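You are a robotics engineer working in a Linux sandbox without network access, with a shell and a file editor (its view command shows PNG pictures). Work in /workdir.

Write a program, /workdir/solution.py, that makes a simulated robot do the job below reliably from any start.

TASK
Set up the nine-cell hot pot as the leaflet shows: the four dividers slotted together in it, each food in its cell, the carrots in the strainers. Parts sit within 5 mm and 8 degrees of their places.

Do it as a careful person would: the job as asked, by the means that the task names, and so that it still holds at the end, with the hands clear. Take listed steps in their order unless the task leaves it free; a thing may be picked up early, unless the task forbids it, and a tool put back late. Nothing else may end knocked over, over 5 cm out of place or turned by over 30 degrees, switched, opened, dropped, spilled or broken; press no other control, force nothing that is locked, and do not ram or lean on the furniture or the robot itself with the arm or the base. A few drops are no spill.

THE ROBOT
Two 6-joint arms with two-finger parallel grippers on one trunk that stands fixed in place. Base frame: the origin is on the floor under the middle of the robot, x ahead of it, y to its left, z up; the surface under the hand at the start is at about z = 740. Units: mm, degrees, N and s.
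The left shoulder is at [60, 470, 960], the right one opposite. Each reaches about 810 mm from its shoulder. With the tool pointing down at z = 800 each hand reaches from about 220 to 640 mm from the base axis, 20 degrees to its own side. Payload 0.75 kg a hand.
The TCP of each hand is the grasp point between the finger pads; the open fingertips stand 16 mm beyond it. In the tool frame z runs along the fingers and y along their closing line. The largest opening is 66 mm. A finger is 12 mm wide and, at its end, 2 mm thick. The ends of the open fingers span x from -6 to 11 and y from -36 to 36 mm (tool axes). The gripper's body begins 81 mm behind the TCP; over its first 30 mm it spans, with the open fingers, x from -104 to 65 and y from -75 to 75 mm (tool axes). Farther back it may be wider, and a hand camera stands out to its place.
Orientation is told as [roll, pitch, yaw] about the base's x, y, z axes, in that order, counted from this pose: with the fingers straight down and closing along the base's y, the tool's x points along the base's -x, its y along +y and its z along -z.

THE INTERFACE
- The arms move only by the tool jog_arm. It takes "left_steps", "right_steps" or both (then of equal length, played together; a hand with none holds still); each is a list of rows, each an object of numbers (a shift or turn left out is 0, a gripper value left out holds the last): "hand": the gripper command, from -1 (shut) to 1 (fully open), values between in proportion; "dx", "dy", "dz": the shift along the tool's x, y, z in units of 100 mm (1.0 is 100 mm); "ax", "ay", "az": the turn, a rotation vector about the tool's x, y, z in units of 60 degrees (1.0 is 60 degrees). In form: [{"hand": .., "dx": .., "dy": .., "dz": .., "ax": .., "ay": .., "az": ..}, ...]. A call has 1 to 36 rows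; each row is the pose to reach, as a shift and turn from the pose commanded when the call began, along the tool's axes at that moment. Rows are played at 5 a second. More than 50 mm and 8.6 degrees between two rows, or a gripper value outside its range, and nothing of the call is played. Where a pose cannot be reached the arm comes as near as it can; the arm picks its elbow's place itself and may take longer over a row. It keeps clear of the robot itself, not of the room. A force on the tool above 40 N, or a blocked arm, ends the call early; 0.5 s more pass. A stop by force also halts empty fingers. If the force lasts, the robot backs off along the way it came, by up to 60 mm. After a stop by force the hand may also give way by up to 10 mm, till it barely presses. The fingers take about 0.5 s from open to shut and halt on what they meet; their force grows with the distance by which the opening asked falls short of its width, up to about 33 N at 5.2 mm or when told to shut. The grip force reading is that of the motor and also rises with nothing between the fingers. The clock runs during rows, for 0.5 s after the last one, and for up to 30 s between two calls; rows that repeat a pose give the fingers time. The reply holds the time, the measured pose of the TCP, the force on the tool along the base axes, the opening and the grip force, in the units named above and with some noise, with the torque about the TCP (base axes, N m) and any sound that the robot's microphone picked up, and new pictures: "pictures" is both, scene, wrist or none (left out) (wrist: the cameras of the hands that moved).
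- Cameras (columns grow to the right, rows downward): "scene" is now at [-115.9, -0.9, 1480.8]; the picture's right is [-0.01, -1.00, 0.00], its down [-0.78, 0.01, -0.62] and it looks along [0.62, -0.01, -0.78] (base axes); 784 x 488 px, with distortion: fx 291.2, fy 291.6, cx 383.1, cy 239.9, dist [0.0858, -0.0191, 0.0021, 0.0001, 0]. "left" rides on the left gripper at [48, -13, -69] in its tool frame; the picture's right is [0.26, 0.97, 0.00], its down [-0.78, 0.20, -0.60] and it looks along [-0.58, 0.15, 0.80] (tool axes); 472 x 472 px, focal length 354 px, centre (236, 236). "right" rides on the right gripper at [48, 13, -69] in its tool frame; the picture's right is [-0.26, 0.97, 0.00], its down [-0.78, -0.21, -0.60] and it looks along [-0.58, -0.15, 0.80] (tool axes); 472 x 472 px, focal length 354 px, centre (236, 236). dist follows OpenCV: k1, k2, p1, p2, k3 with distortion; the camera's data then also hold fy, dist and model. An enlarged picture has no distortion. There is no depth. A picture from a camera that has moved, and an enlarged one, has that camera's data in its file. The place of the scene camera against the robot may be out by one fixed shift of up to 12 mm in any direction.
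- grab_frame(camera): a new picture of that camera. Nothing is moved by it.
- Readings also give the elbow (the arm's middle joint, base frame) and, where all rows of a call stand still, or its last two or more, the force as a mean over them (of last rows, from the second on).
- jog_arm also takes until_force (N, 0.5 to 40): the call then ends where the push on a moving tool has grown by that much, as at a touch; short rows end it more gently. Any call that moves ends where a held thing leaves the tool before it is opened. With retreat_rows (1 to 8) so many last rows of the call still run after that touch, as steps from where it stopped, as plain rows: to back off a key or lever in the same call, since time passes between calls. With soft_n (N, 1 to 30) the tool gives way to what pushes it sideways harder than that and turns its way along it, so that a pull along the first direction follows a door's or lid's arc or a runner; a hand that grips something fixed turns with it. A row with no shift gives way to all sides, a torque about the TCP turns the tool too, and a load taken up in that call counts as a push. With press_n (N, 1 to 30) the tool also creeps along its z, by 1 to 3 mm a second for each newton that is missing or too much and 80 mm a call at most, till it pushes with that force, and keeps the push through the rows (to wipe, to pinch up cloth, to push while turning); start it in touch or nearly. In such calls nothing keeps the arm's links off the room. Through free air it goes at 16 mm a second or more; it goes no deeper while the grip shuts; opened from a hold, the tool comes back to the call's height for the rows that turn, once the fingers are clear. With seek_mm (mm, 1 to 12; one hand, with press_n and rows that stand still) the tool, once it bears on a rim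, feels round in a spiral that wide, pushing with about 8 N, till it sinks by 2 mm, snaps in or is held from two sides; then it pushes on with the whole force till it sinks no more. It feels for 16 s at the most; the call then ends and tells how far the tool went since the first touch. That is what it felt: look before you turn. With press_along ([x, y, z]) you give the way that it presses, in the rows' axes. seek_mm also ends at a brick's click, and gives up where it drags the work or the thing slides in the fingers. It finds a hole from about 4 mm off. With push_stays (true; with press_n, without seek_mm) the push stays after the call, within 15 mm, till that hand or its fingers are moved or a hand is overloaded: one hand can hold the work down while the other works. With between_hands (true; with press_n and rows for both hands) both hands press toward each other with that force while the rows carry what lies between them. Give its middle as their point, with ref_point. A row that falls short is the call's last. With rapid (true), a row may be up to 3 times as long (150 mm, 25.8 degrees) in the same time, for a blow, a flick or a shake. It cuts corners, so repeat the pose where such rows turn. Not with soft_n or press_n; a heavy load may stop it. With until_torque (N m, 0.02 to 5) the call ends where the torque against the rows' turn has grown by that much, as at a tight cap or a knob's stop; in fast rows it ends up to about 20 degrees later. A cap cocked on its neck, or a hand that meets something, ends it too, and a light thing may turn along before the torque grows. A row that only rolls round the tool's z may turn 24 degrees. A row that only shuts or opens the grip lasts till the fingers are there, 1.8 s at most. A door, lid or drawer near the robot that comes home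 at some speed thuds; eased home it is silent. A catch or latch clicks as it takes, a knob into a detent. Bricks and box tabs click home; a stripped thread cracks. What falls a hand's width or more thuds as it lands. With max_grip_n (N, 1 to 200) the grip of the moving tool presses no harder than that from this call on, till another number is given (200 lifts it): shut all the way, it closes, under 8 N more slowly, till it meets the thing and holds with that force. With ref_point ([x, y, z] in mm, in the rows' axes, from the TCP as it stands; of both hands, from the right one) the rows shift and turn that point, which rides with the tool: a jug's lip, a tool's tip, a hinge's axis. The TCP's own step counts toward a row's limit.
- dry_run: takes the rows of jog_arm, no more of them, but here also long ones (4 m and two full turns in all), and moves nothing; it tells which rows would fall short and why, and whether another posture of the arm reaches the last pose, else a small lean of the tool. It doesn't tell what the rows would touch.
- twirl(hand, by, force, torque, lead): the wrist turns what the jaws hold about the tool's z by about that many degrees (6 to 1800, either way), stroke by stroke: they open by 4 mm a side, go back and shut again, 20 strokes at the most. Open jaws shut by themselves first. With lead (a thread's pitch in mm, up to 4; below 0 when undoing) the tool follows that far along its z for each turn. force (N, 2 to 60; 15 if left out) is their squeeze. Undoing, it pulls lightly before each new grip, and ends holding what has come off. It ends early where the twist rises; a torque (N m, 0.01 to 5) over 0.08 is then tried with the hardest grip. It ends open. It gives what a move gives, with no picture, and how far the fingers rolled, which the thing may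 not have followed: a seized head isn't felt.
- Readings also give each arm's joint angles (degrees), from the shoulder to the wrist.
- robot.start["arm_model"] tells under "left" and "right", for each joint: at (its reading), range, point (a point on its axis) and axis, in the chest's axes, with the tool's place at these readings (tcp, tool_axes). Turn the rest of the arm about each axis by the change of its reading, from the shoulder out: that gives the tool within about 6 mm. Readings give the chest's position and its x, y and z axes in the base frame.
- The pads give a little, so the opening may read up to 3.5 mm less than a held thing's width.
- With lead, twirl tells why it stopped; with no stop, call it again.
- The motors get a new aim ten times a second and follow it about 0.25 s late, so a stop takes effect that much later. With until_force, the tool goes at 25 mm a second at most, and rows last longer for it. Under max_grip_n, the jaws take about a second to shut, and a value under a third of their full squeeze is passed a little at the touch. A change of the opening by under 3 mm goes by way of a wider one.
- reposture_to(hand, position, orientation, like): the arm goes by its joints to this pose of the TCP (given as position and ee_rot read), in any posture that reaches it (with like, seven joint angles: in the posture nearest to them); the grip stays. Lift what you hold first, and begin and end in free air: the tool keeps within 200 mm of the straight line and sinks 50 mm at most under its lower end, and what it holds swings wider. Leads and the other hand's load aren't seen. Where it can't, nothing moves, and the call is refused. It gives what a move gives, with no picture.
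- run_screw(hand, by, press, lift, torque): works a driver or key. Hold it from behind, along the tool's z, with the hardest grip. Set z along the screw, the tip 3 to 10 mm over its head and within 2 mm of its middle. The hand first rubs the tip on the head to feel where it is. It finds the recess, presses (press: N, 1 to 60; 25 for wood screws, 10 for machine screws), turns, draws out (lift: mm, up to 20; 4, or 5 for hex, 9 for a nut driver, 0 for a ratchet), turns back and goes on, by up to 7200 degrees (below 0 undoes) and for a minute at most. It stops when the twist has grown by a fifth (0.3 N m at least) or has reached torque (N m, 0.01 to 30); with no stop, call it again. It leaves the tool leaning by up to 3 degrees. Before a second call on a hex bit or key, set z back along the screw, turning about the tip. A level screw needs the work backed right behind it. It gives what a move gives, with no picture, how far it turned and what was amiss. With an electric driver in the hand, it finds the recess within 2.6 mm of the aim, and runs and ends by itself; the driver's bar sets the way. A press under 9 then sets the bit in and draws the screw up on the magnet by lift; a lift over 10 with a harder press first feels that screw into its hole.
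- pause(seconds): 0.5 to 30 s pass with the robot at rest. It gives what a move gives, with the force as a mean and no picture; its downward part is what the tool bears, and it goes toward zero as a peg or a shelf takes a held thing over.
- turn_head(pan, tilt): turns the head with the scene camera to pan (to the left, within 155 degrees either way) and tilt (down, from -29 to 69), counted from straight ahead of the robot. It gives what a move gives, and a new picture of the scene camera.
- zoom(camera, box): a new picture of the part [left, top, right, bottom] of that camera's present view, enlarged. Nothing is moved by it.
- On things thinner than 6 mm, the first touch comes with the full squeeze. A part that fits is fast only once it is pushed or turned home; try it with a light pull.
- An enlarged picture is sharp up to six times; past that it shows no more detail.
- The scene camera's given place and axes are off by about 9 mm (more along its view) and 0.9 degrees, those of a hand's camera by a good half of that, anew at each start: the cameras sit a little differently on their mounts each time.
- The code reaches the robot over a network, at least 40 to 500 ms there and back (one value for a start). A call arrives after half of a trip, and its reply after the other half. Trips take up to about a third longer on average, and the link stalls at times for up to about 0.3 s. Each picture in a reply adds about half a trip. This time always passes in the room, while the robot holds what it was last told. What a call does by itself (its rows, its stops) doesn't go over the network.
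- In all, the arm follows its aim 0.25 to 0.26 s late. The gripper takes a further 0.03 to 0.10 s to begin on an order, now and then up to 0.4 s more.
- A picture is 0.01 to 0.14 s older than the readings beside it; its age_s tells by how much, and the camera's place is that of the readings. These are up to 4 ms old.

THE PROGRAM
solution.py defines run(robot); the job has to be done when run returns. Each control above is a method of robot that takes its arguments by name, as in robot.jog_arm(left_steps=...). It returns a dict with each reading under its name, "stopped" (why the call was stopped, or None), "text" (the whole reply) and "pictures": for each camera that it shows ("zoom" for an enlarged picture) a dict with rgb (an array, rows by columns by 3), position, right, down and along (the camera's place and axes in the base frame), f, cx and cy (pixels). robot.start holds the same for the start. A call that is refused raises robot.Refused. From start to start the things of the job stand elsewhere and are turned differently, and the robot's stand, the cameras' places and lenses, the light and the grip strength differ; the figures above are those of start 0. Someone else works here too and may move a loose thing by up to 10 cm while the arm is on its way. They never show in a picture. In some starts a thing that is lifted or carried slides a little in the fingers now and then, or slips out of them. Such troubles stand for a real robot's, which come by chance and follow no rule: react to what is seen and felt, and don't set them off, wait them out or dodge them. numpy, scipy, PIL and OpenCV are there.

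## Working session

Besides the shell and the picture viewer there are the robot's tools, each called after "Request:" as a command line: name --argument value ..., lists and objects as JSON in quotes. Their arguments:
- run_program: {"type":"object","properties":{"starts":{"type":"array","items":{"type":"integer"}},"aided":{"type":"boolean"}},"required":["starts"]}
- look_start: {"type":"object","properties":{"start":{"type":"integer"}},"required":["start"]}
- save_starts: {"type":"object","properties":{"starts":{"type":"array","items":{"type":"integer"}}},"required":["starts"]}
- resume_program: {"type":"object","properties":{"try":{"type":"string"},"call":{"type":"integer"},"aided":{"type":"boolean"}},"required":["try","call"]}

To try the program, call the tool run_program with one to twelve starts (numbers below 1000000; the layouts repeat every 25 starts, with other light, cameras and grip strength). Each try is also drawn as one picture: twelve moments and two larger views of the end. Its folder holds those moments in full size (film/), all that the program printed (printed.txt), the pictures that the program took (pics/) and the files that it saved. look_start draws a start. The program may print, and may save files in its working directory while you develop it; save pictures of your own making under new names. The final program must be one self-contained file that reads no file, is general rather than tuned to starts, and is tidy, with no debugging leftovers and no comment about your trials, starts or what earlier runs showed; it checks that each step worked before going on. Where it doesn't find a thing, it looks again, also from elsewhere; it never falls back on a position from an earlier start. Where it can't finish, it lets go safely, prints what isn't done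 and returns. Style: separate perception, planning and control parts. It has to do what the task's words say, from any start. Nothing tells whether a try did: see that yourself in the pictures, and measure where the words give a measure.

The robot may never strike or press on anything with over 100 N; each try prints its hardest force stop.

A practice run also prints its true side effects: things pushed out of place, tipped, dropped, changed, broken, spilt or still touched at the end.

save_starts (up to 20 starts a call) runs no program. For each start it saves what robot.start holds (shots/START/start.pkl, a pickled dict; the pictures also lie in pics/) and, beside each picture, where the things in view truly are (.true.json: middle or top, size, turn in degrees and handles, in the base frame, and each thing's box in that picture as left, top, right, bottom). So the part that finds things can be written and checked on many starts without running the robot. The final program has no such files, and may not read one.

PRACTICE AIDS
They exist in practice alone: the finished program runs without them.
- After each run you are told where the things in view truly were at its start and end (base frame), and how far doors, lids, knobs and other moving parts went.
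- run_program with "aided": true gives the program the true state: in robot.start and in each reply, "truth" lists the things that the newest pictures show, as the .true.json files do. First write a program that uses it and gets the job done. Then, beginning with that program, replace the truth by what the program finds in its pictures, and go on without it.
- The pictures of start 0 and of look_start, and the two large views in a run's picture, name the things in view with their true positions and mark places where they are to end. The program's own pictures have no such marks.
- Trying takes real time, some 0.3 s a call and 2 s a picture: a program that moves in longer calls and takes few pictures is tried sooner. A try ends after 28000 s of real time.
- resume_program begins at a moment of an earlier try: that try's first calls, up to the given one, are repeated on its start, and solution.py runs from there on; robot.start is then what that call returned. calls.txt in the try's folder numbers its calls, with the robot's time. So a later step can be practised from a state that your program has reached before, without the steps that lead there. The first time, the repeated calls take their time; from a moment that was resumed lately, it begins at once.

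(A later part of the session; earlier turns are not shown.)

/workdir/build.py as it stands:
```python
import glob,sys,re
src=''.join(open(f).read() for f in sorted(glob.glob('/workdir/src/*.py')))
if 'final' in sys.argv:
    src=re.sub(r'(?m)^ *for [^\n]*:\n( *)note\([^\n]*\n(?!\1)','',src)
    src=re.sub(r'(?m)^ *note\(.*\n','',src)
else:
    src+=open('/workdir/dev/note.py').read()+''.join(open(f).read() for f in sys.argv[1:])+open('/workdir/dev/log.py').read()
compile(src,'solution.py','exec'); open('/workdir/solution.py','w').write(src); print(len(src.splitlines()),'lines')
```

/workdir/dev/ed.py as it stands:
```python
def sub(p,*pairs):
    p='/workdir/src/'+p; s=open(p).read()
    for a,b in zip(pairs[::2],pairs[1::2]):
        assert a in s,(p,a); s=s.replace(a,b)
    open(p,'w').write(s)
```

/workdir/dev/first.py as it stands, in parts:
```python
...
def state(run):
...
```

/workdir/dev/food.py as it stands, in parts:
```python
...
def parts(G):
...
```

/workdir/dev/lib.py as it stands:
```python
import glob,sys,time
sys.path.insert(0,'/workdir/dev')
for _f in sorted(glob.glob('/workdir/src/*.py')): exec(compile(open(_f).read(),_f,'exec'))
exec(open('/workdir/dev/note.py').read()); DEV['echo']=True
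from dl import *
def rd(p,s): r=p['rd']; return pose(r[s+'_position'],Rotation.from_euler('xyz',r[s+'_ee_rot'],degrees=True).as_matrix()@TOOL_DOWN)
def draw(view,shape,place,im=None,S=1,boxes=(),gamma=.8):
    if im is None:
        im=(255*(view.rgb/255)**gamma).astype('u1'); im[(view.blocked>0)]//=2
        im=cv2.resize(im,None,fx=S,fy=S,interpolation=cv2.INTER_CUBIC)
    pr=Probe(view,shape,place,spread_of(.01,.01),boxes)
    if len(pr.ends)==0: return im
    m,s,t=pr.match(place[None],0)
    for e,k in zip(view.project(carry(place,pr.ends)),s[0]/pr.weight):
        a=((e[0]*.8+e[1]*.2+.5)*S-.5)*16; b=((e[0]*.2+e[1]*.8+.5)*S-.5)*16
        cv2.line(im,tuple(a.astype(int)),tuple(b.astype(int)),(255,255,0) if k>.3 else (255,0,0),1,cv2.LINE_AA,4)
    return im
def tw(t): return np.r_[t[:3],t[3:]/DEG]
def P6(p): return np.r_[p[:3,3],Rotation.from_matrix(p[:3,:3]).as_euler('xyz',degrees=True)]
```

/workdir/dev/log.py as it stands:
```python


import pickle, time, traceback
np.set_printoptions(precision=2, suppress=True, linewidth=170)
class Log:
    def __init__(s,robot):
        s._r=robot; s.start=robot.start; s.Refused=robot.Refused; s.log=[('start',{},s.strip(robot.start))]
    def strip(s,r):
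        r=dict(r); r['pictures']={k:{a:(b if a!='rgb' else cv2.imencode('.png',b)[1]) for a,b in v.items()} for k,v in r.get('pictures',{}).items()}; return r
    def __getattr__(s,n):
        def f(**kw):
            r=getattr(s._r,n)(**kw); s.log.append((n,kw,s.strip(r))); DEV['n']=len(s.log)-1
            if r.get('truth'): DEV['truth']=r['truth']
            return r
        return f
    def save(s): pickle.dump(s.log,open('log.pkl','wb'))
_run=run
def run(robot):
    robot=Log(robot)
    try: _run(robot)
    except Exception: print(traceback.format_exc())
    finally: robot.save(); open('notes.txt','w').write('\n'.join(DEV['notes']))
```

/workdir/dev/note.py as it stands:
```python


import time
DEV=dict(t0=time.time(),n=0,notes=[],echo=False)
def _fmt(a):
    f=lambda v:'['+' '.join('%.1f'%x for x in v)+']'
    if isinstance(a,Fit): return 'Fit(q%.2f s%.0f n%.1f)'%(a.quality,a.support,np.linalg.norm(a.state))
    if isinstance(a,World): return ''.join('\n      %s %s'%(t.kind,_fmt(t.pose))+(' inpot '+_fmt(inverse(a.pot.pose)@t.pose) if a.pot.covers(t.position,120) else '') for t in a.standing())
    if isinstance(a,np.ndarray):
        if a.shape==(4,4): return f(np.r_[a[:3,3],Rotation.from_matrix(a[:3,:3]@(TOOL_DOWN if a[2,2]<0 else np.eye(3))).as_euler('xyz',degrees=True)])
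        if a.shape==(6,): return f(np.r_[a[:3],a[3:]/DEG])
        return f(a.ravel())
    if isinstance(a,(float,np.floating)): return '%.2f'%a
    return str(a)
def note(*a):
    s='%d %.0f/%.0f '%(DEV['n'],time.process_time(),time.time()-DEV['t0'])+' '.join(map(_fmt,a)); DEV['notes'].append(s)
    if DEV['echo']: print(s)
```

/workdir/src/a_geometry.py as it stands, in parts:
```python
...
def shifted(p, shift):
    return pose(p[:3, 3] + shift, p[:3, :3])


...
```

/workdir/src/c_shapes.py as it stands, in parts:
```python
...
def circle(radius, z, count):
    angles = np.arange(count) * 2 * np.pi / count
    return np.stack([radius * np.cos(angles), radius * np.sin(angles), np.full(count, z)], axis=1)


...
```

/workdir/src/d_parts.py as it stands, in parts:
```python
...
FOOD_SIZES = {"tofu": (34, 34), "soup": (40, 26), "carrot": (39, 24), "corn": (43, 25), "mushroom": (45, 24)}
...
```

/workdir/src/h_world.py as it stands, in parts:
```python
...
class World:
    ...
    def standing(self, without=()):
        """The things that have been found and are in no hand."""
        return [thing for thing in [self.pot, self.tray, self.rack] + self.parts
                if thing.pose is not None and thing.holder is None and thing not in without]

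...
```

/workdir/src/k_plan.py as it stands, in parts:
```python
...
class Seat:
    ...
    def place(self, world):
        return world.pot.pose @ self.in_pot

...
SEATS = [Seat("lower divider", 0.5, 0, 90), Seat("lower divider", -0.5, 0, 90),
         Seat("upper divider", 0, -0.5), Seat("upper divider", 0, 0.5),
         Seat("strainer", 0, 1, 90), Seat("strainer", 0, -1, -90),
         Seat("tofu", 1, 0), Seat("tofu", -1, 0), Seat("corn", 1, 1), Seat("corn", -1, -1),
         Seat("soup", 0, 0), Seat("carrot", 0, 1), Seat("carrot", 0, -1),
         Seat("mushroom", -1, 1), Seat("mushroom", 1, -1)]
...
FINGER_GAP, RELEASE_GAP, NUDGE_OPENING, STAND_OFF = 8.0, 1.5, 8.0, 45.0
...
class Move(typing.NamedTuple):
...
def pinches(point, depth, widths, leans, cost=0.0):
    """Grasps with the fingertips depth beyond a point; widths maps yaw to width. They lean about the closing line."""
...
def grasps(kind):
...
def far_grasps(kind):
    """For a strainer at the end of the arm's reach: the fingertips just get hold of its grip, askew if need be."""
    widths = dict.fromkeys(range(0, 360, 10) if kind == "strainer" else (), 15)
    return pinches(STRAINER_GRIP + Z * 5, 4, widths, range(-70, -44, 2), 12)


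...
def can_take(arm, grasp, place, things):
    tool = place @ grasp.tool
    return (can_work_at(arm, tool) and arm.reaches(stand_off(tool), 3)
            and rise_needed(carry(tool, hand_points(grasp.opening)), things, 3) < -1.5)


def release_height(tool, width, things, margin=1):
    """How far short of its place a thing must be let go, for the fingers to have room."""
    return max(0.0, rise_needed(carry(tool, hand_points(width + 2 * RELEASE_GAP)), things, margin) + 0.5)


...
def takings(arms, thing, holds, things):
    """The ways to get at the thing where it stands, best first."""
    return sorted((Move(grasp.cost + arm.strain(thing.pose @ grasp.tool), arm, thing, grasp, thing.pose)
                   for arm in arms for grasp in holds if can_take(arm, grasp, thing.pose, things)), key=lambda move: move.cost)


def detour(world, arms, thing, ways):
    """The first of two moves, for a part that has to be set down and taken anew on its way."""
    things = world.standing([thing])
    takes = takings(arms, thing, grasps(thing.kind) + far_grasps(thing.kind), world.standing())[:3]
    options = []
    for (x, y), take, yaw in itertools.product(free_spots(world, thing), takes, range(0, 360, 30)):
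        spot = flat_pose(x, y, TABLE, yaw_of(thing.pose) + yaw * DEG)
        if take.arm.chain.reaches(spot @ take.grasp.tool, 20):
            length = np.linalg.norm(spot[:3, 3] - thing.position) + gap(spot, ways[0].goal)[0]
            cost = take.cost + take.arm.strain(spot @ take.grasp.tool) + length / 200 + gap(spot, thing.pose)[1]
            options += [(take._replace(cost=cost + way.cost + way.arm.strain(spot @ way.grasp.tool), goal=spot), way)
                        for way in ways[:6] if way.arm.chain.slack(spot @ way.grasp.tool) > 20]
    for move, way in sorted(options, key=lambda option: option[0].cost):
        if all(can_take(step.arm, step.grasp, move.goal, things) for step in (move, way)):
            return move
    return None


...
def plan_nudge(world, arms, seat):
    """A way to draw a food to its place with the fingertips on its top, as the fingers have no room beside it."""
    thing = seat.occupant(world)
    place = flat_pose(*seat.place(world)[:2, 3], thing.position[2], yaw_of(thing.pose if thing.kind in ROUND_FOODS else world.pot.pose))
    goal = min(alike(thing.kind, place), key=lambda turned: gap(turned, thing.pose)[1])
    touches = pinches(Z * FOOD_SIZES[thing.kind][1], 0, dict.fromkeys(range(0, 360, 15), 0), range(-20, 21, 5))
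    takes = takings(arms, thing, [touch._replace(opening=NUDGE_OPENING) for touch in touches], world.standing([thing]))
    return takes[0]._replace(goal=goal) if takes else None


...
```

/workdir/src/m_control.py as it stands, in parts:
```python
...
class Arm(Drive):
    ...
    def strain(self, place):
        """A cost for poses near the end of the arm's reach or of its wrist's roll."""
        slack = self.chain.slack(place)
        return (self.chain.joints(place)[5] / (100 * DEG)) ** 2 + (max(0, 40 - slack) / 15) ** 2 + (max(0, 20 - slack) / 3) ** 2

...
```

Request:
run_program --starts '[18,19,22,23]' --aided true

```text
start 18: the program ran to its end; ended at 937 s after 370 calls; force stops 0; side effects: none; picture: runs/025_start18/film.png
truly, at the start (base frame, mm): square pot middle [539.0, 15.0, 772.0], turned -89.0 degrees; slotted divider middle [476.0, 348.0, 777.0], turned 2.0 degrees; slotted divider middle [478.0, 278.0, 777.0], turned 2.0 degrees; slotted divider middle [477.0, 313.0, 777.0], turned 2.0 degrees; slotted divider middle [479.0, 243.0, 777.0], turned 2.0 degrees; strainer middle [748.0, -214.0, 790.0], turned -75.0 degrees; strainer middle [687.0, -330.0, 790.0], turned -84.0 degrees; corn round middle [459.0, -191.0, 756.0], turned -100.0 degrees; corn round middle [526.0, -335.0, 756.0], turned -90.0 degrees; tofu cube middle [530.0, -193.0, 761.0], turned -94.0 degrees; tofu cube middle [599.0, -267.0, 761.0], turned -86.0 degrees; shiitake mushroom middle [457.0, -262.0, 756.0], turned -98.0 degrees; shiitake mushroom middle [597.0, -337.0, 756.0], turned -84.0 degrees; carrot round middle [455.0, -333.0, 756.0], turned -96.0 degrees; carrot round middle [601.0, -196.0, 756.0], turned -88.0 degrees; soup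 base block middle [528.0, -264.0, 757.0], turned -92.0 degrees
truly, at the end (base frame, mm): square pot middle [534.0, 13.0, 772.0], turned -89.0 degrees; slotted divider middle [572.0, 13.0, 771.0], turned -89.0 degrees; slotted divider middle [497.0, 12.0, 771.0], turned -89.0 degrees; slotted divider middle [534.0, -26.0, 771.0], turned 1.0 degrees; slotted divider middle [534.0, 51.0, 771.0], turned 0.0 degrees; strainer middle [536.0, -65.0, 794.0], turned -89.0 degrees; strainer middle [533.0, 91.0, 794.0], turned 91.0 degrees; corn round middle [611.0, 90.0, 756.0], turned -97.0 degrees; corn round middle [461.0, -63.0, 756.0], turned -87.0 degrees; tofu cube middle [459.0, 11.0, 761.0], turned -89.0 degrees; tofu cube middle [610.0, 13.0, 761.0], turned -89.0 degrees; shiitake mushroom middle [457.0, 88.0, 756.0], turned -89.0 degrees; shiitake mushroom middle [612.0, -62.0, 756.0], turned -89.0 degrees; carrot round middle [537.0, -64.0, 760.0], turned -93.0 degrees; carrot round middle [528.0, 88.0, 760.0], turned -85.0 degrees; soup base block middle [534.0, 12.0, 757.0], turned -89.0 degrees
Looking again, as the strainer is not where it was.
Not done: the carrot at cell (+0, +1).

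start 19: the program ran to its end; ended at 903 s after 369 calls; force stops 0; side effects: none; picture: runs/025_start19/film.png
truly, at the start (base frame, mm): square pot middle [546.0, 20.0, 772.0], turned -89.0 degrees; slotted divider middle [573.0, 363.0, 777.0], turned -7.0 degrees; slotted divider middle [564.0, 293.0, 777.0], turned -7.0 degrees; slotted divider middle [568.0, 328.0, 777.0], turned -7.0 degrees; slotted divider middle [560.0, 258.0, 777.0], turned -7.0 degrees; strainer middle [734.0, -205.0, 790.0], turned -106.0 degrees; strainer middle [719.0, -334.0, 790.0], turned -126.0 degrees; corn round middle [451.0, -186.0, 756.0], turned -102.0 degrees; corn round middle [513.0, -332.0, 756.0], turned -92.0 degrees; tofu cube middle [522.0, -191.0, 761.0], turned -96.0 degrees; tofu cube middle [588.0, -266.0, 761.0], turned -88.0 degrees; shiitake mushroom middle [447.0, -257.0, 756.0], turned -100.0 degrees; shiitake mushroom middle [584.0, -337.0, 756.0], turned -86.0 degrees; carrot round middle [442.0, -328.0, 756.0], turned -98.0 degrees; carrot round middle [593.0, -195.0, 756.0], turned -90.0 degrees; soup base block middle [517.0, -262.0, 757.0], turned -94.0 degrees
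truly, at the end (base frame, mm): square pot middle [543.0, 21.0, 772.0], turned -89.0 degrees; slotted divider middle [580.0, 22.0, 771.0], turned -89.0 degrees; slotted divider middle [504.0, 21.0, 771.0], turned -89.0 degrees; slotted divider middle [542.0, -17.0, 771.0], turned 1.0 degrees; slotted divider middle [542.0, 59.0, 771.0], turned 1.0 degrees; strainer middle [544.0, -57.0, 794.0], turned -89.0 degrees; strainer middle [542.0, 98.0, 794.0], turned 91.0 degrees; corn round middle [620.0, 99.0, 756.0], turned -96.0 degrees; corn round middle [468.0, -55.0, 756.0], turned -87.0 degrees; tofu cube middle [467.0, 20.0, 761.0], turned -89.0 degrees; tofu cube middle [618.0, 21.0, 761.0], turned -89.0 degrees; shiitake mushroom middle [467.0, 96.0, 756.0], turned -89.0 degrees; shiitake mushroom middle [621.0, -55.0, 756.0], turned -90.0 degrees; carrot round middle [539.0, -56.0, 760.0], turned -94.0 degrees; carrot round middle [542.0, 96.0, 760.0], turned -71.0 degrees; soup base block middle [544.0, 20.0, 757.0], turned -89.0 degrees
The hot pot is set up.

start 22: the program ran to its end; ended at 939 s after 396 calls; force stops 0; side effects: none; picture: runs/025_start22/film.png
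truly, at the start (base frame, mm): square pot middle [546.0, 25.0, 772.0], turned -90.0 degrees; slotted divider middle [492.0, 341.0, 777.0], turned 11.0 degrees; slotted divider middle [505.0, 273.0, 777.0], turned 11.0 degrees; slotted divider middle [499.0, 307.0, 777.0], turned 11.0 degrees; slotted divider middle [512.0, 238.0, 777.0], turned 11.0 degrees; strainer middle [621.0, -200.0, 790.0], turned -80.0 degrees; strainer middle [668.0, -336.0, 790.0], turned -112.0 degrees; corn round middle [388.0, -187.0, 756.0], turned -100.0 degrees; corn round middle [455.0, -332.0, 756.0], turned -90.0 degrees; tofu cube middle [459.0, -190.0, 761.0], turned -94.0 degrees; tofu cube middle [528.0, -263.0, 761.0], turned -86.0 degrees; shiitake mushroom middle [386.0, -258.0, 756.0], turned -98.0 degrees; shiitake mushroom middle [526.0, -334.0, 756.0], turned -84.0 degrees; carrot round middle [384.0, -329.0, 756.0], turned -96.0 degrees; carrot round middle [530.0, -192.0, 756.0], turned -88.0 degrees; soup base block middle [457.0, -261.0, 757.0], turned -92.0 degrees
truly, at the end (base frame, mm): square pot middle [542.0, 24.0, 772.0], turned -90.0 degrees; slotted divider middle [579.0, 25.0, 771.0], turned -90.0 degrees; slotted divider middle [503.0, 25.0, 771.0], turned -90.0 degrees; slotted divider middle [541.0, -12.0, 771.0], turned 0.0 degrees; slotted divider middle [541.0, 64.0, 771.0], turned 0.0 degrees; strainer middle [541.0, -53.0, 794.0], turned -90.0 degrees; strainer middle [542.0, 102.0, 794.0], turned 90.0 degrees; corn round middle [619.0, 99.0, 756.0], turned -85.0 degrees; corn round middle [466.0, -52.0, 756.0], turned -73.0 degrees; tofu cube middle [617.0, 24.0, 761.0], turned -91.0 degrees; tofu cube middle [466.0, 26.0, 761.0], turned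 -90.0 degrees; shiitake mushroom middle [467.0, 100.0, 756.0], turned -90.0 degrees; shiitake mushroom middle [617.0, -53.0, 756.0], turned -90.0 degrees; carrot round middle [539.0, -50.0, 760.0], turned -94.0 degrees; carrot round middle [545.0, 99.0, 760.0], turned -71.0 degrees; soup base block middle [541.0, 23.0, 757.0], turned -90.0 degrees
Looking again, as the upper divider does not stand where it was left.
Looking again, as the upper divider does not stand where it was left.
Looking again, as the strainer is not where it was.
The hot pot is set up.

start 23: the program ran to its end; ended at 894 s after 377 calls; force stops 0; side effects: none; picture: runs/025_start23/film.png
truly, at the start (base frame, mm): square pot middle [572.0, 27.0, 772.0], turned -84.0 degrees; slotted divider middle [521.0, 359.0, 777.0], turned -8.0 degrees; slotted divider middle [512.0, 290.0, 777.0], turned -8.0 degrees; slotted divider middle [516.0, 325.0, 777.0], turned -8.0 degrees; slotted divider middle [507.0, 255.0, 777.0], turned -8.0 degrees; strainer middle [674.0, -196.0, 790.0], turned -95.0 degrees; strainer middle [703.0, -288.0, 790.0], turned -106.0 degrees; corn round middle [428.0, -203.0, 756.0], turned -93.0 degrees; corn round middle [512.0, -338.0, 756.0], turned -83.0 degrees; tofu cube middle [498.0, -196.0, 761.0], turned -87.0 degrees; tofu cube middle [576.0, -260.0, 761.0], turned -79.0 degrees; shiitake mushroom middle [434.0, -274.0, 756.0], turned -91.0 degrees; shiitake mushroom middle [582.0, -331.0, 756.0], turned -77.0 degrees; carrot round middle [441.0, -345.0, 756.0], turned -89.0 degrees; carrot round middle [569.0, -190.0, 756.0], turned -81.0 degrees; soup base block middle [505.0, -267.0, 757.0], turned -85.0 degrees
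truly, at the end (base frame, mm): square pot middle [567.0, 26.0, 772.0], turned -85.0 degrees; slotted divider middle [605.0, 31.0, 771.0], turned -84.0 degrees; slotted divider middle [528.0, 23.0, 771.0], turned -85.0 degrees; slotted divider middle [570.0, -11.0, 771.0], turned 6.0 degrees; slotted divider middle [563.0, 64.0, 771.0], turned 6.0 degrees; strainer middle [561.0, 105.0, 794.0], turned 95.0 degrees; strainer middle [575.0, -51.0, 794.0], turned -85.0 degrees; corn round middle [635.0, 110.0, 756.0], turned -92.0 degrees; corn round middle [498.0, -57.0, 756.0], turned -67.0 degrees; tofu cube middle [642.0, 33.0, 761.0], turned -85.0 degrees; tofu cube middle [492.0, 20.0, 761.0], turned -84.0 degrees; shiitake mushroom middle [484.0, 95.0, 756.0], turned -84.0 degrees; shiitake mushroom middle [649.0, -43.0, 756.0], turned -84.0 degrees; carrot round middle [575.0, -50.0, 760.0], turned -89.0 degrees; carrot round middle [562.0, 104.0, 760.0], turned -66.0 degrees; soup base block middle [567.0, 27.0, 757.0], turned -85.0 degrees
Looking again, as the mushroom is not where it was.
The hot pot is set up.
```

```bash
cd /workdir/dev && python nud.py '025*'; grep -B6 TROUBLE ../runs/025_start22/notes.txt | cut -c1-170 | head -20
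```

```text
start18 227 corn [1 1] l 5,-1 | [0.4,0.3,0.2] f1 5,-1 | [1.4,-0.8,2.6] f5 5,-1 | [3.8,-0.0,2.7] f-0 4,-1 | [1.5,0.7,2.9] f-1 1,0 | [-0.3,-1.2,-1.4] f-2 1,0 S  0.27
start18 253 corn [-1 -1] r 5,4 | [-0.1,-1.2,1.8] f6 5,4 | [1.6,0.7,2.3] f-1 2,2 | [2.5,1.2,2.1] f10 2,2 | [2.9,1.1,2.1] f9 1,1 | [0.6,0.3,0.8] f-2 1,1 S  0.36
start18 308 carrot [ 0 -1] l 5,-3 | [1.5,1.0,1.4] f1 5,-3 | [1.2,-1.2,3.7] f5 5,-4 | [4.2,-1.2,3.7] f-1 5,-3 | [3.4,-0.2,3.7] f0 1,-1 | [-0.1,0.1,-1.7] f-3 1,-1 S -0,0 0.26
start19 220 corn [1 1] l 6,1 | [1.0,-0.4,1.3] f2 6,1 | [-0.2,-0.0,2.4] f5 6,1 | [1.8,0.3,2.4] f-2 2,1 | [1.6,1.2,2.2] f4 1,2 | [-0.8,0.3,-0.2] f-3 1,2 S  0.44
start19 246 corn [-1 -1] r None | [1.0,1.0,2.1] f6 6,3 | [3.1,1.8,2.5] f0 4,2 | [2.9,0.2,2.6] f1 2,0 | [2.6,0.5,2.2] f4 2,0 | [0.1,0.9,0.2] f-2 2,0 S  0.15
start19 289 carrot [0 1] l 3,4 | [1.7,-1.9,1.2] f1 3,4 | [-0.1,-0.1,2.7] f7 4,3 | [4.4,1.3,2.9] f6 4,1 | [6.5,2.0,2.8] f7 4,0 | [7.8,2.4,2.8] f5 3,0 | [7.7,1.6,2.4] f3 1,-1 | [-0.9,-0.7,-1.5] f-2 0,-2 S 0,-1 0.23
start22 241 corn [1 1] l 4,-4 | [-0.7,-0.5,-0.6] f1 4,-4 | [-0.9,0.2,2.5] f9 5,-4 | [1.4,-0.7,2.9] f0 2,-1 | [2.1,-1.0,2.6] f9 2,-1 | [-0.5,0.5,-0.7] f-2 1,-1 S  0.38
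start22 270 corn [-1 -1] r 1,-4 | [0.2,1.4,2.7] f6 1,-4 | [1.4,0.6,2.8] f5 1,0 | [2.3,1.4,2.7] f5 1,0 | [3.0,2.0,2.6] f7 1,0 | [0.0,0.0,-1.1] f-2 1,0 S  0.21
start22 331 carrot [ 0 -1] r 4,-1 | [-0.1,1.9,3.1] f5 4,0 | [4.0,-1.0,3.0] f6 4,-1 | [6.6,-1.0,3.1] f6 4,0 | [4.4,1.3,3.4] f0 -1,3 | [2.5,2.3,3.4] f-0 -2,2 | [0.2,2.4,3.1] f7 -3,1 | [-1.3,3.1,3.1] f5 -2,2 | [-0.3,0.5,-0.8] f-3 -2,2 S -1,2 0.52
start23 214 corn [1 1] l -3,5 | [-1.0,-0.0,-0.2] f2 -3,5 | [0.7,0.3,2.0] f6 -3,5 | [0.5,0.0,2.2] f3 -1,2 | [-0.1,0.1,1.2] f-1 -1,2 S  0.34
start23 242 corn [-1 -1] r -2,8 | [-0.2,1.2,2.9] f6 -2,8 | [-0.4,3.5,2.8] f-1 -1,5 | [-0.7,2.5,2.8] f1 -1,1 | [0.0,0.9,0.4] f-2 -1,1 S  0.06
start23 288 carrot [0 1] r 5,6 | [-0.6,1.1,3.8] f4 5,6 | [1.2,1.1,4.1] f-0 3,4 | [0.9,1.5,3.9] f-0 2,3 | [0.3,-0.7,-0.2] f-3 2,3 S 1,2 0.50
start23 311 carrot [ 0 -1] r -2,-4 | [-0.1,0.7,3.1] f5 -2,-4 | [1.0,-0.6,3.0] f6 0,-0 | [-0.5,-0.3,-0.8] f-3 0,-0 S 0,1 0.24
105 37/291 go left [332.6 -41.8 864.7 -0.2 -5.0 -0.5] off [-0.7 0.7 -1.5] 0.28
106 37/293 go left [332.4 -41.0 831.3 -0.2 -5.0 -0.5] off [-0.7 1.5 -2.3] 0.61
107 37/296 go left [332.4 -41.0 799.4 -0.2 -5.0 -0.5] off [1.0 0.9 0.2] 0.37
109 37/301 go left [333.0 -40.1 848.9 -0.1 -5.1 -0.2] off [-0.6 -0.4 0.1] 0.36
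111 37/303 bearings left Fit(q0.55 s47 n0.6) [0.2 -0.5 -0.0 -0.0 -0.1 -0.1]
111 37/303 standing upper divider Fit(q0.40 s15 n1.1) 1 [0.5 1.4 -0.1 0.4 0.0 0.3]
111 37/303 TROUBLE the upper divider does not stand where it was left
--
128 41/346 go left [333.8 34.7 857.1 -0.4 0.1 -0.5] off [-0.9 1.0 -2.0] 0.44
129 42/350 go left [333.8 34.7 824.1 -0.4 0.1 -0.5] off [-0.4 0.5 -1.6] 0.44
130 42/352 go left [333.8 34.7 793.1 -0.4 0.1 -0.5] off [-1.2 2.0 0.5] 0.51
132 42/356 go left [332.3 37.1 843.4 0.3 0.4 -0.7] off [-0.2 0.3 1.0] 0.10
134 42/358 bearings left Fit(q0.52 s54 n0.4) [-0.2 0.3 0.1 0.0 0.1 0.0]
134 42/358 standing upper divider Fit(q0.42 s16 n0.7) 1 [-0.3 2.0 -0.0 0.1 0.0 0.0]
134 42/358 TROUBLE the upper divider does not stand where it was left
--
      mushroom [539.1 -337.0 743.5 0.0 0.0 6.0]
      mushroom [399.7 -260.7 743.5 0.0 0.0 -8.1]
140 52/379 move the strainer at cell (+0, +1) right 11.44 [634.0 -201.2 740.0 0.0 0.0 -80.5] [28.5 1.2 93.5 0.0 -15.0 90.0] [275.0 -240.0 740.0 0.0 0.0 -50.5]
141 52/387 go right [628.4 -231.1 877.0 0.0 -15.0 9.5] off [-1.3 0.7 -0.8] 0.10
```

```bash
cd /workdir/dev && grep -n "carrot" ../runs/025_start18/notes.txt | cut -c1-190 | tail -32; python carrots.py '025*'; grep -n "no move" ../runs/025_start18/notes.txt
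```

```text
531:287 72/785 grip carrot 37.90 15.80
533:288 73/787 held carrot Fit(q0.83 s20 n0.8) [0.6 -0.1 0.6 -0.1 2.4 0.0]
534:288 73/787 put carrot drop 31.09
539:294 73/799 standing carrot Fit(q0.81 s14 n0.4) 0.34 [-0.8 -0.8 0.0 0.0 0.0 0.0]
540:294 73/799 misfit the carrot at cell (+0, +1) 1.09
541:294 75/800 no move the carrot at cell (+0, +1)
542:294 76/802 move the carrot at cell (+0, -1) right 31.08 [444.7 -331.8 743.5 0.0 0.0 -1.8] [-0.0 2.8 23.5 0.0 0.0 90.0] [333.6 -80.4 748.0 -0.0 0.0 -0.1]
545:296 76/810 standing carrot Fit(q0.80 s27 n0.2) 0.86 [0.5 -0.2 0.0 0.0 0.0 0.0]
547:298 76/813 grip carrot 37.60 15.20
549:299 76/815 grip carrot 37.60 15.20
552:301 77/822 grip carrot 37.60 15.10
554:302 77/824 held carrot Fit(q0.82 s19 n0.7) [-0.6 0.0 0.1 0.1 -1.8 0.0]
555:302 77/824 put carrot drop 30.50
560:308 78/838 standing carrot Fit(q0.76 s17 n1.2) 0.77 [1.2 -3.4 0.0 0.0 0.0 0.0]
561:308 78/838 misfit the carrot at cell (+0, -1) 1.26
562:308 79/839 no move the carrot at cell (+0, +1)
563:308 81/840 nudge the carrot at cell (+0, -1) left 1.56 [334.9 -83.7 748.0 -0.0 0.0 -0.1] [-0.7 1.2 40.2 -0.0 -15.0 -60.0] [329.2 -81.0 748.0 0.0 0.0 -0.1]
567:311 81/852 standing carrot Fit(q0.63 s17 n0.4) 0.64 [-0.2 0.7 0.0 0.0 0.0 0.0]
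574:318 81/869 standing carrot Fit(q0.67 s18 n0.4) 0.77 [1.3 -0.2 0.0 0.0 0.0 0.0]
575:318 81/869 misfit the carrot at cell (+0, -1) 0.26
576:318 83/871 no move the carrot at cell (+0, +1)
599:334 87/915 no move the carrot at cell (+0, +1)
621:349 91/950 no move the carrot at cell (+0, +1)
637:353 92/958 standing carrot Fit(q0.86 s9 n0.2) 0.96 [-0.2 0.4 0.0 0.0 0.0 0.0]
638:353 92/958 standing carrot Fit(q0.73 s11 n0.5) 0.89 [-0.5 -0.8 0.0 0.0 0.0 0.0]
657:      carrot [323.9 69.8 748.0 -0.0 0.0 -0.1] inpot [-5.4 74.8 8.0 0.0 0.0 0.0]
658:      carrot [329.9 -82.0 748.0 -0.0 0.0 -0.1] inpot [0.8 -77.0 8.0 0.0 0.0 0.0]
661:353 94/960 no move the carrot at cell (+0, +1)
690:370 95/1001 standing carrot Fit(q0.75 s8 n0.0) 0.87 [-0.0 0.0 0.0 0.0 0.0 0.0]
691:370 95/1001 standing carrot Fit(q0.76 s9 n0.1) 0.85 [0.1 -0.1 0.0 0.0 0.0 0.0]
710:      carrot [517.6 89.2 748.0 0.0 0.0 0.7] inpot [-5.4 74.8 8.0 0.0 0.0 0.0]
711:      carrot [525.8 -62.5 748.0 0.0 0.0 0.7] inpot [0.9 -77.0 8.0 0.0 0.0 0.0]
025_start18 291 [325.0 70.3 803.6 -0.1 -17.4 44.9] off [-0.8 -0.5 -1.0] w 37.9 41.9 41.9 dt 1.5 1.2 0.1 z 791.0 rel [-5.  -0.5] cmove [1. 0.] smove [0. 0. 0.]
025_start18 305 [333.7 -78.2 802.1 0.1 1.8 89.9] off [-0.2 0.4 -0.4] w 37.6 41.8 41.8 dt 1.6 1.2 0.1 z 791.0 rel [ 4.  -0.5] cmove [ 1. -4.] smove [0. 0. 0.]
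min() iterable argument is empty
025_start19 314 [326.8 -81.6 801.7 -0.2 -2.9 90.1] off [0.4 0.5 0.6] w 37.6 42.1 42.1 dt 1.6 1.2 0.1 z 790.0 rel [-5.  -0.5] cmove [0. 0.] smove [0. 0. 0.]
025_start22 313 [337.0 72.2 802.9 0.2 -13.3 59.6] off [0.2 -0.5 -0.1] w 37.8 41.6 41.6 dt 1.5 1.1 0.1 z 792.0 rel [ 3.  -0.5] cmove [0. 0.] smove [0. 0. 0.]
025_start22 328 [336.1 -77.0 802.1 0.2 1.5 89.6] off [0.1 0.0 0.0] w 38.0 42.2 42.2 dt 1.5 1.2 0.1 z 793.0 rel [ 4.  -1.5] cmove [ 0. -1.] smove [0. 0. 0.]
025_start23 285 [334.4 72.9 803.6 0.1 -17.3 60.0] off [0.1 -0.1 0.3] w 37.9 42.2 42.2 dt 1.5 1.2 0.3 z 792.0 rel [2.  2.5] cmove [2. 3.] smove [0. 0. 0.]
025_start23 308 [330.5 -81.0 802.0 0.1 1.6 90.0] off [0.3 -0.1 0.0] w 37.8 42.2 42.2 dt 2.0 1.2 0.1 z 791.0 rel [-2.  -4.5] cmove [0. 0.] smove [0. 0. 0.]
541:294 75/800 no move the carrot at cell (+0, +1)
562:308 79/839 no move the carrot at cell (+0, +1)
576:318 83/871 no move the carrot at cell (+0, +1)
599:334 87/915 no move the carrot at cell (+0, +1)
621:349 91/950 no move the carrot at cell (+0, +1)
661:353 94/960 no move the carrot at cell (+0, +1)
```

```bash
cd /workdir/dev && grep -n "def circle" -A5 ../src/*.py; cat > /tmp/e3.py <<'E'
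from ed import sub
sub('k_plan.py','''    return sorted((Move(grasp.cost + arm.strain(thing.pose @ grasp.tool), arm, thing, grasp, thing.pose)
                   for arm in arms for grasp in holds if can_take(arm, grasp, thing.pose, things)), key=lambda move: move.cost)
''','''    moves = sorted((Move(grasp.cost + arm.strain(thing.pose @ grasp.tool), arm, thing, grasp, thing.pose)
                    for arm in arms for grasp in holds), key=lambda move: move.cost)
    return (move for move in moves if can_take(move.arm, move.grasp, thing.pose, things))
''','''    takes = takings(arms, thing, grasps(thing.kind) + far_grasps(thing.kind), world.standing())[:3]
''','''    takes = itertools.islice(takings(arms, thing, grasps(thing.kind) + far_grasps(thing.kind), world.standing()), 3)
''','''    touches = pinches(Z * FOOD_SIZES[thing.kind][1], 0, dict.fromkeys(range(0, 360, 15), 0), range(-20, 21, 5))
    takes = takings(arms, thing, [touch._replace(opening=NUDGE_OPENING) for touch in touches], world.standing([thing]))
    return takes[0]._replace(goal=goal) if takes else None
''','''    top, things = FOOD_SIZES[thing.kind][1], world.standing([thing])
    for point in [Z * top, *circle(5, top, 8)]:
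        touches = pinches(point, 0, dict.fromkeys(range(0, 360, 15), 0), range(-20, 21, 5))
        for move in takings(arms, thing, [touch._replace(opening=NUDGE_OPENING) for touch in touches], things):
            if release_height(goal @ move.grasp.tool, NUDGE_OPENING, things) == 0:
                return move._replace(goal=goal)
    return None
''')
E
PYTHONPATH=. python /tmp/e3.py; cat > tnudge.py <<'E'
from first import *
job,_=state('024_start18'); w=job.world; w.pot.pose=lib.WORKPLACE
for p,s in zip(w.parts,lib.SEATS): p.pose=s.place(w)
rng=np.random.default_rng(0)
for k in (6,7,8,9,10,11,12,13,14):
    out=[]
    for a in np.arange(8)*np.pi/4:
        s=lib.SEATS[k]; w.parts[k].pose=lib.shifted(s.place(w),6.5*np.array([np.cos(a),np.sin(a),0])); t=time.process_time()
        m=lib.plan_nudge(w,job.arms,s); out.append(('%s%.1f'%(m.arm.side[0],m.cost) if m else 'NONE')+'(%.0fs)'%(time.process_time()-t))
    w.parts[k].pose=s.place(w); print(s.name,*out,flush=True)
E
python tnudge.py
```

```text
../src/c_shapes.py:79:def circle(radius, z, count):
../src/c_shapes.py-80-    angles = np.arange(count) * 2 * np.pi / count
../src/c_shapes.py-81-    return np.stack([radius * np.cos(angles), radius * np.sin(angles), np.full(count, z)], axis=1)
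../src/c_shapes.py-82-
../src/c_shapes.py-83-
../src/c_shapes.py-84-def rectangle(x, y, z):
the tofu at cell (+1, +0) r0.2(0s) r0.3(0s) l0.2(0s) l0.2(0s) r0.2(0s) r0.2(0s) r0.2(0s) r0.2(0s)
the tofu at cell (-1, +0) r0.0(0s) r0.0(0s) r0.0(0s) l0.0(0s) l0.0(0s) l0.0(0s) l0.0(0s) r0.0(0s)
the corn at cell (+1, +1) l0.0(0s) l0.0(0s) l0.0(0s) l0.0(0s) l0.0(0s) l0.0(0s) l0.0(0s) l0.0(0s)
the corn at cell (-1, -1) r0.0(0s) r0.0(0s) r0.0(0s) r0.0(0s) r0.0(0s) r0.0(0s) r0.0(0s) r0.0(0s)
the soup at cell (+0, +0) l0.0(0s) l0.0(0s) l0.0(0s) r0.0(0s) r0.0(0s) r0.0(0s) r0.0(0s) l0.0(0s)
the carrot at cell (+0, +1) l0.7(6s) r1.6(0s) l0.8(0s) l1.6(0s) l0.3(2s) l0.7(4s) l0.3(5s) l0.7(7s)
the carrot at cell (+0, -1) r0.3(8s) r0.7(10s) r0.3(12s) r0.7(13s) r0.3(2s) r1.6(0s) r0.8(0s) l1.6(0s)
the mushroom at cell (-1, +1) l0.0(0s) l0.0(0s) l0.0(0s) l0.0(0s) l0.0(0s) l0.0(0s) l0.0(0s) l0.0(0s)
the mushroom at cell (+1, -1) r0.0(0s) r0.0(0s) r0.0(0s) r0.0(0s) r0.0(0s) r0.0(0s) r0.0(0s) r0.0(0s)
```

```bash
cd /workdir && python build.py && ls runs/025_start18 && cat dev/ev.py && du -sh runs; df -h /workdir | tail -1
```

```text
2251 lines
calls.txt
film
film.png
log.pkl
notes.txt
pics
printed.txt
solution.py
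"""ev.py RUN a b: calls a..b with text and truth changes"""
import pickle,sys,numpy as np
run=sys.argv[1]; a,b=map(int,sys.argv[2:4])
L=pickle.load(open(f'../runs/{run}/log.pkl','rb')); N={}
for l in open(f'../runs/{run}/notes.txt'):
    if l[0]!=' ': N.setdefault(int(l.split()[0]),[]).append(' '.join(l.split()[2:]))
seen=[]
for i,(n,kw,r) in enumerate(L[:b+1]):
    if i>=a:
        print(i,n,{k:(len(v) if 'steps' in k else v) for k,v in kw.items()},'t',r.get('t'),[(r.get(s+'_gripper_width'),r.get(s+'_grasp_force'),r.get(s+'_wrist_force')) for s in('left','right') if s+'_steps' in kw],r['stopped'] or '',[l for l in r['text'].split('\n') if 'sound' in l or 'heard' in l or 'thud' in l] or '')
        for l in N.get(i,[])[:int(sys.argv[4]) if len(sys.argv)>4 else 4]: print('      #',l[:170])
    for t in r.get('truth') or []:
        if not any(t['name']==u['name'] and np.linalg.norm(np.subtract(t['centre'],u['centre']))<2.5 and abs(t['tilt']-u['tilt'])<3 for u in seen):
            seen.append(t)
            if i>=a: print('      TRUE',t['name'],t['centre'],t['yaw'],t['tilt'])
2.6G	runs
/dev/vda        252G  4.2G   77G   6% /
```

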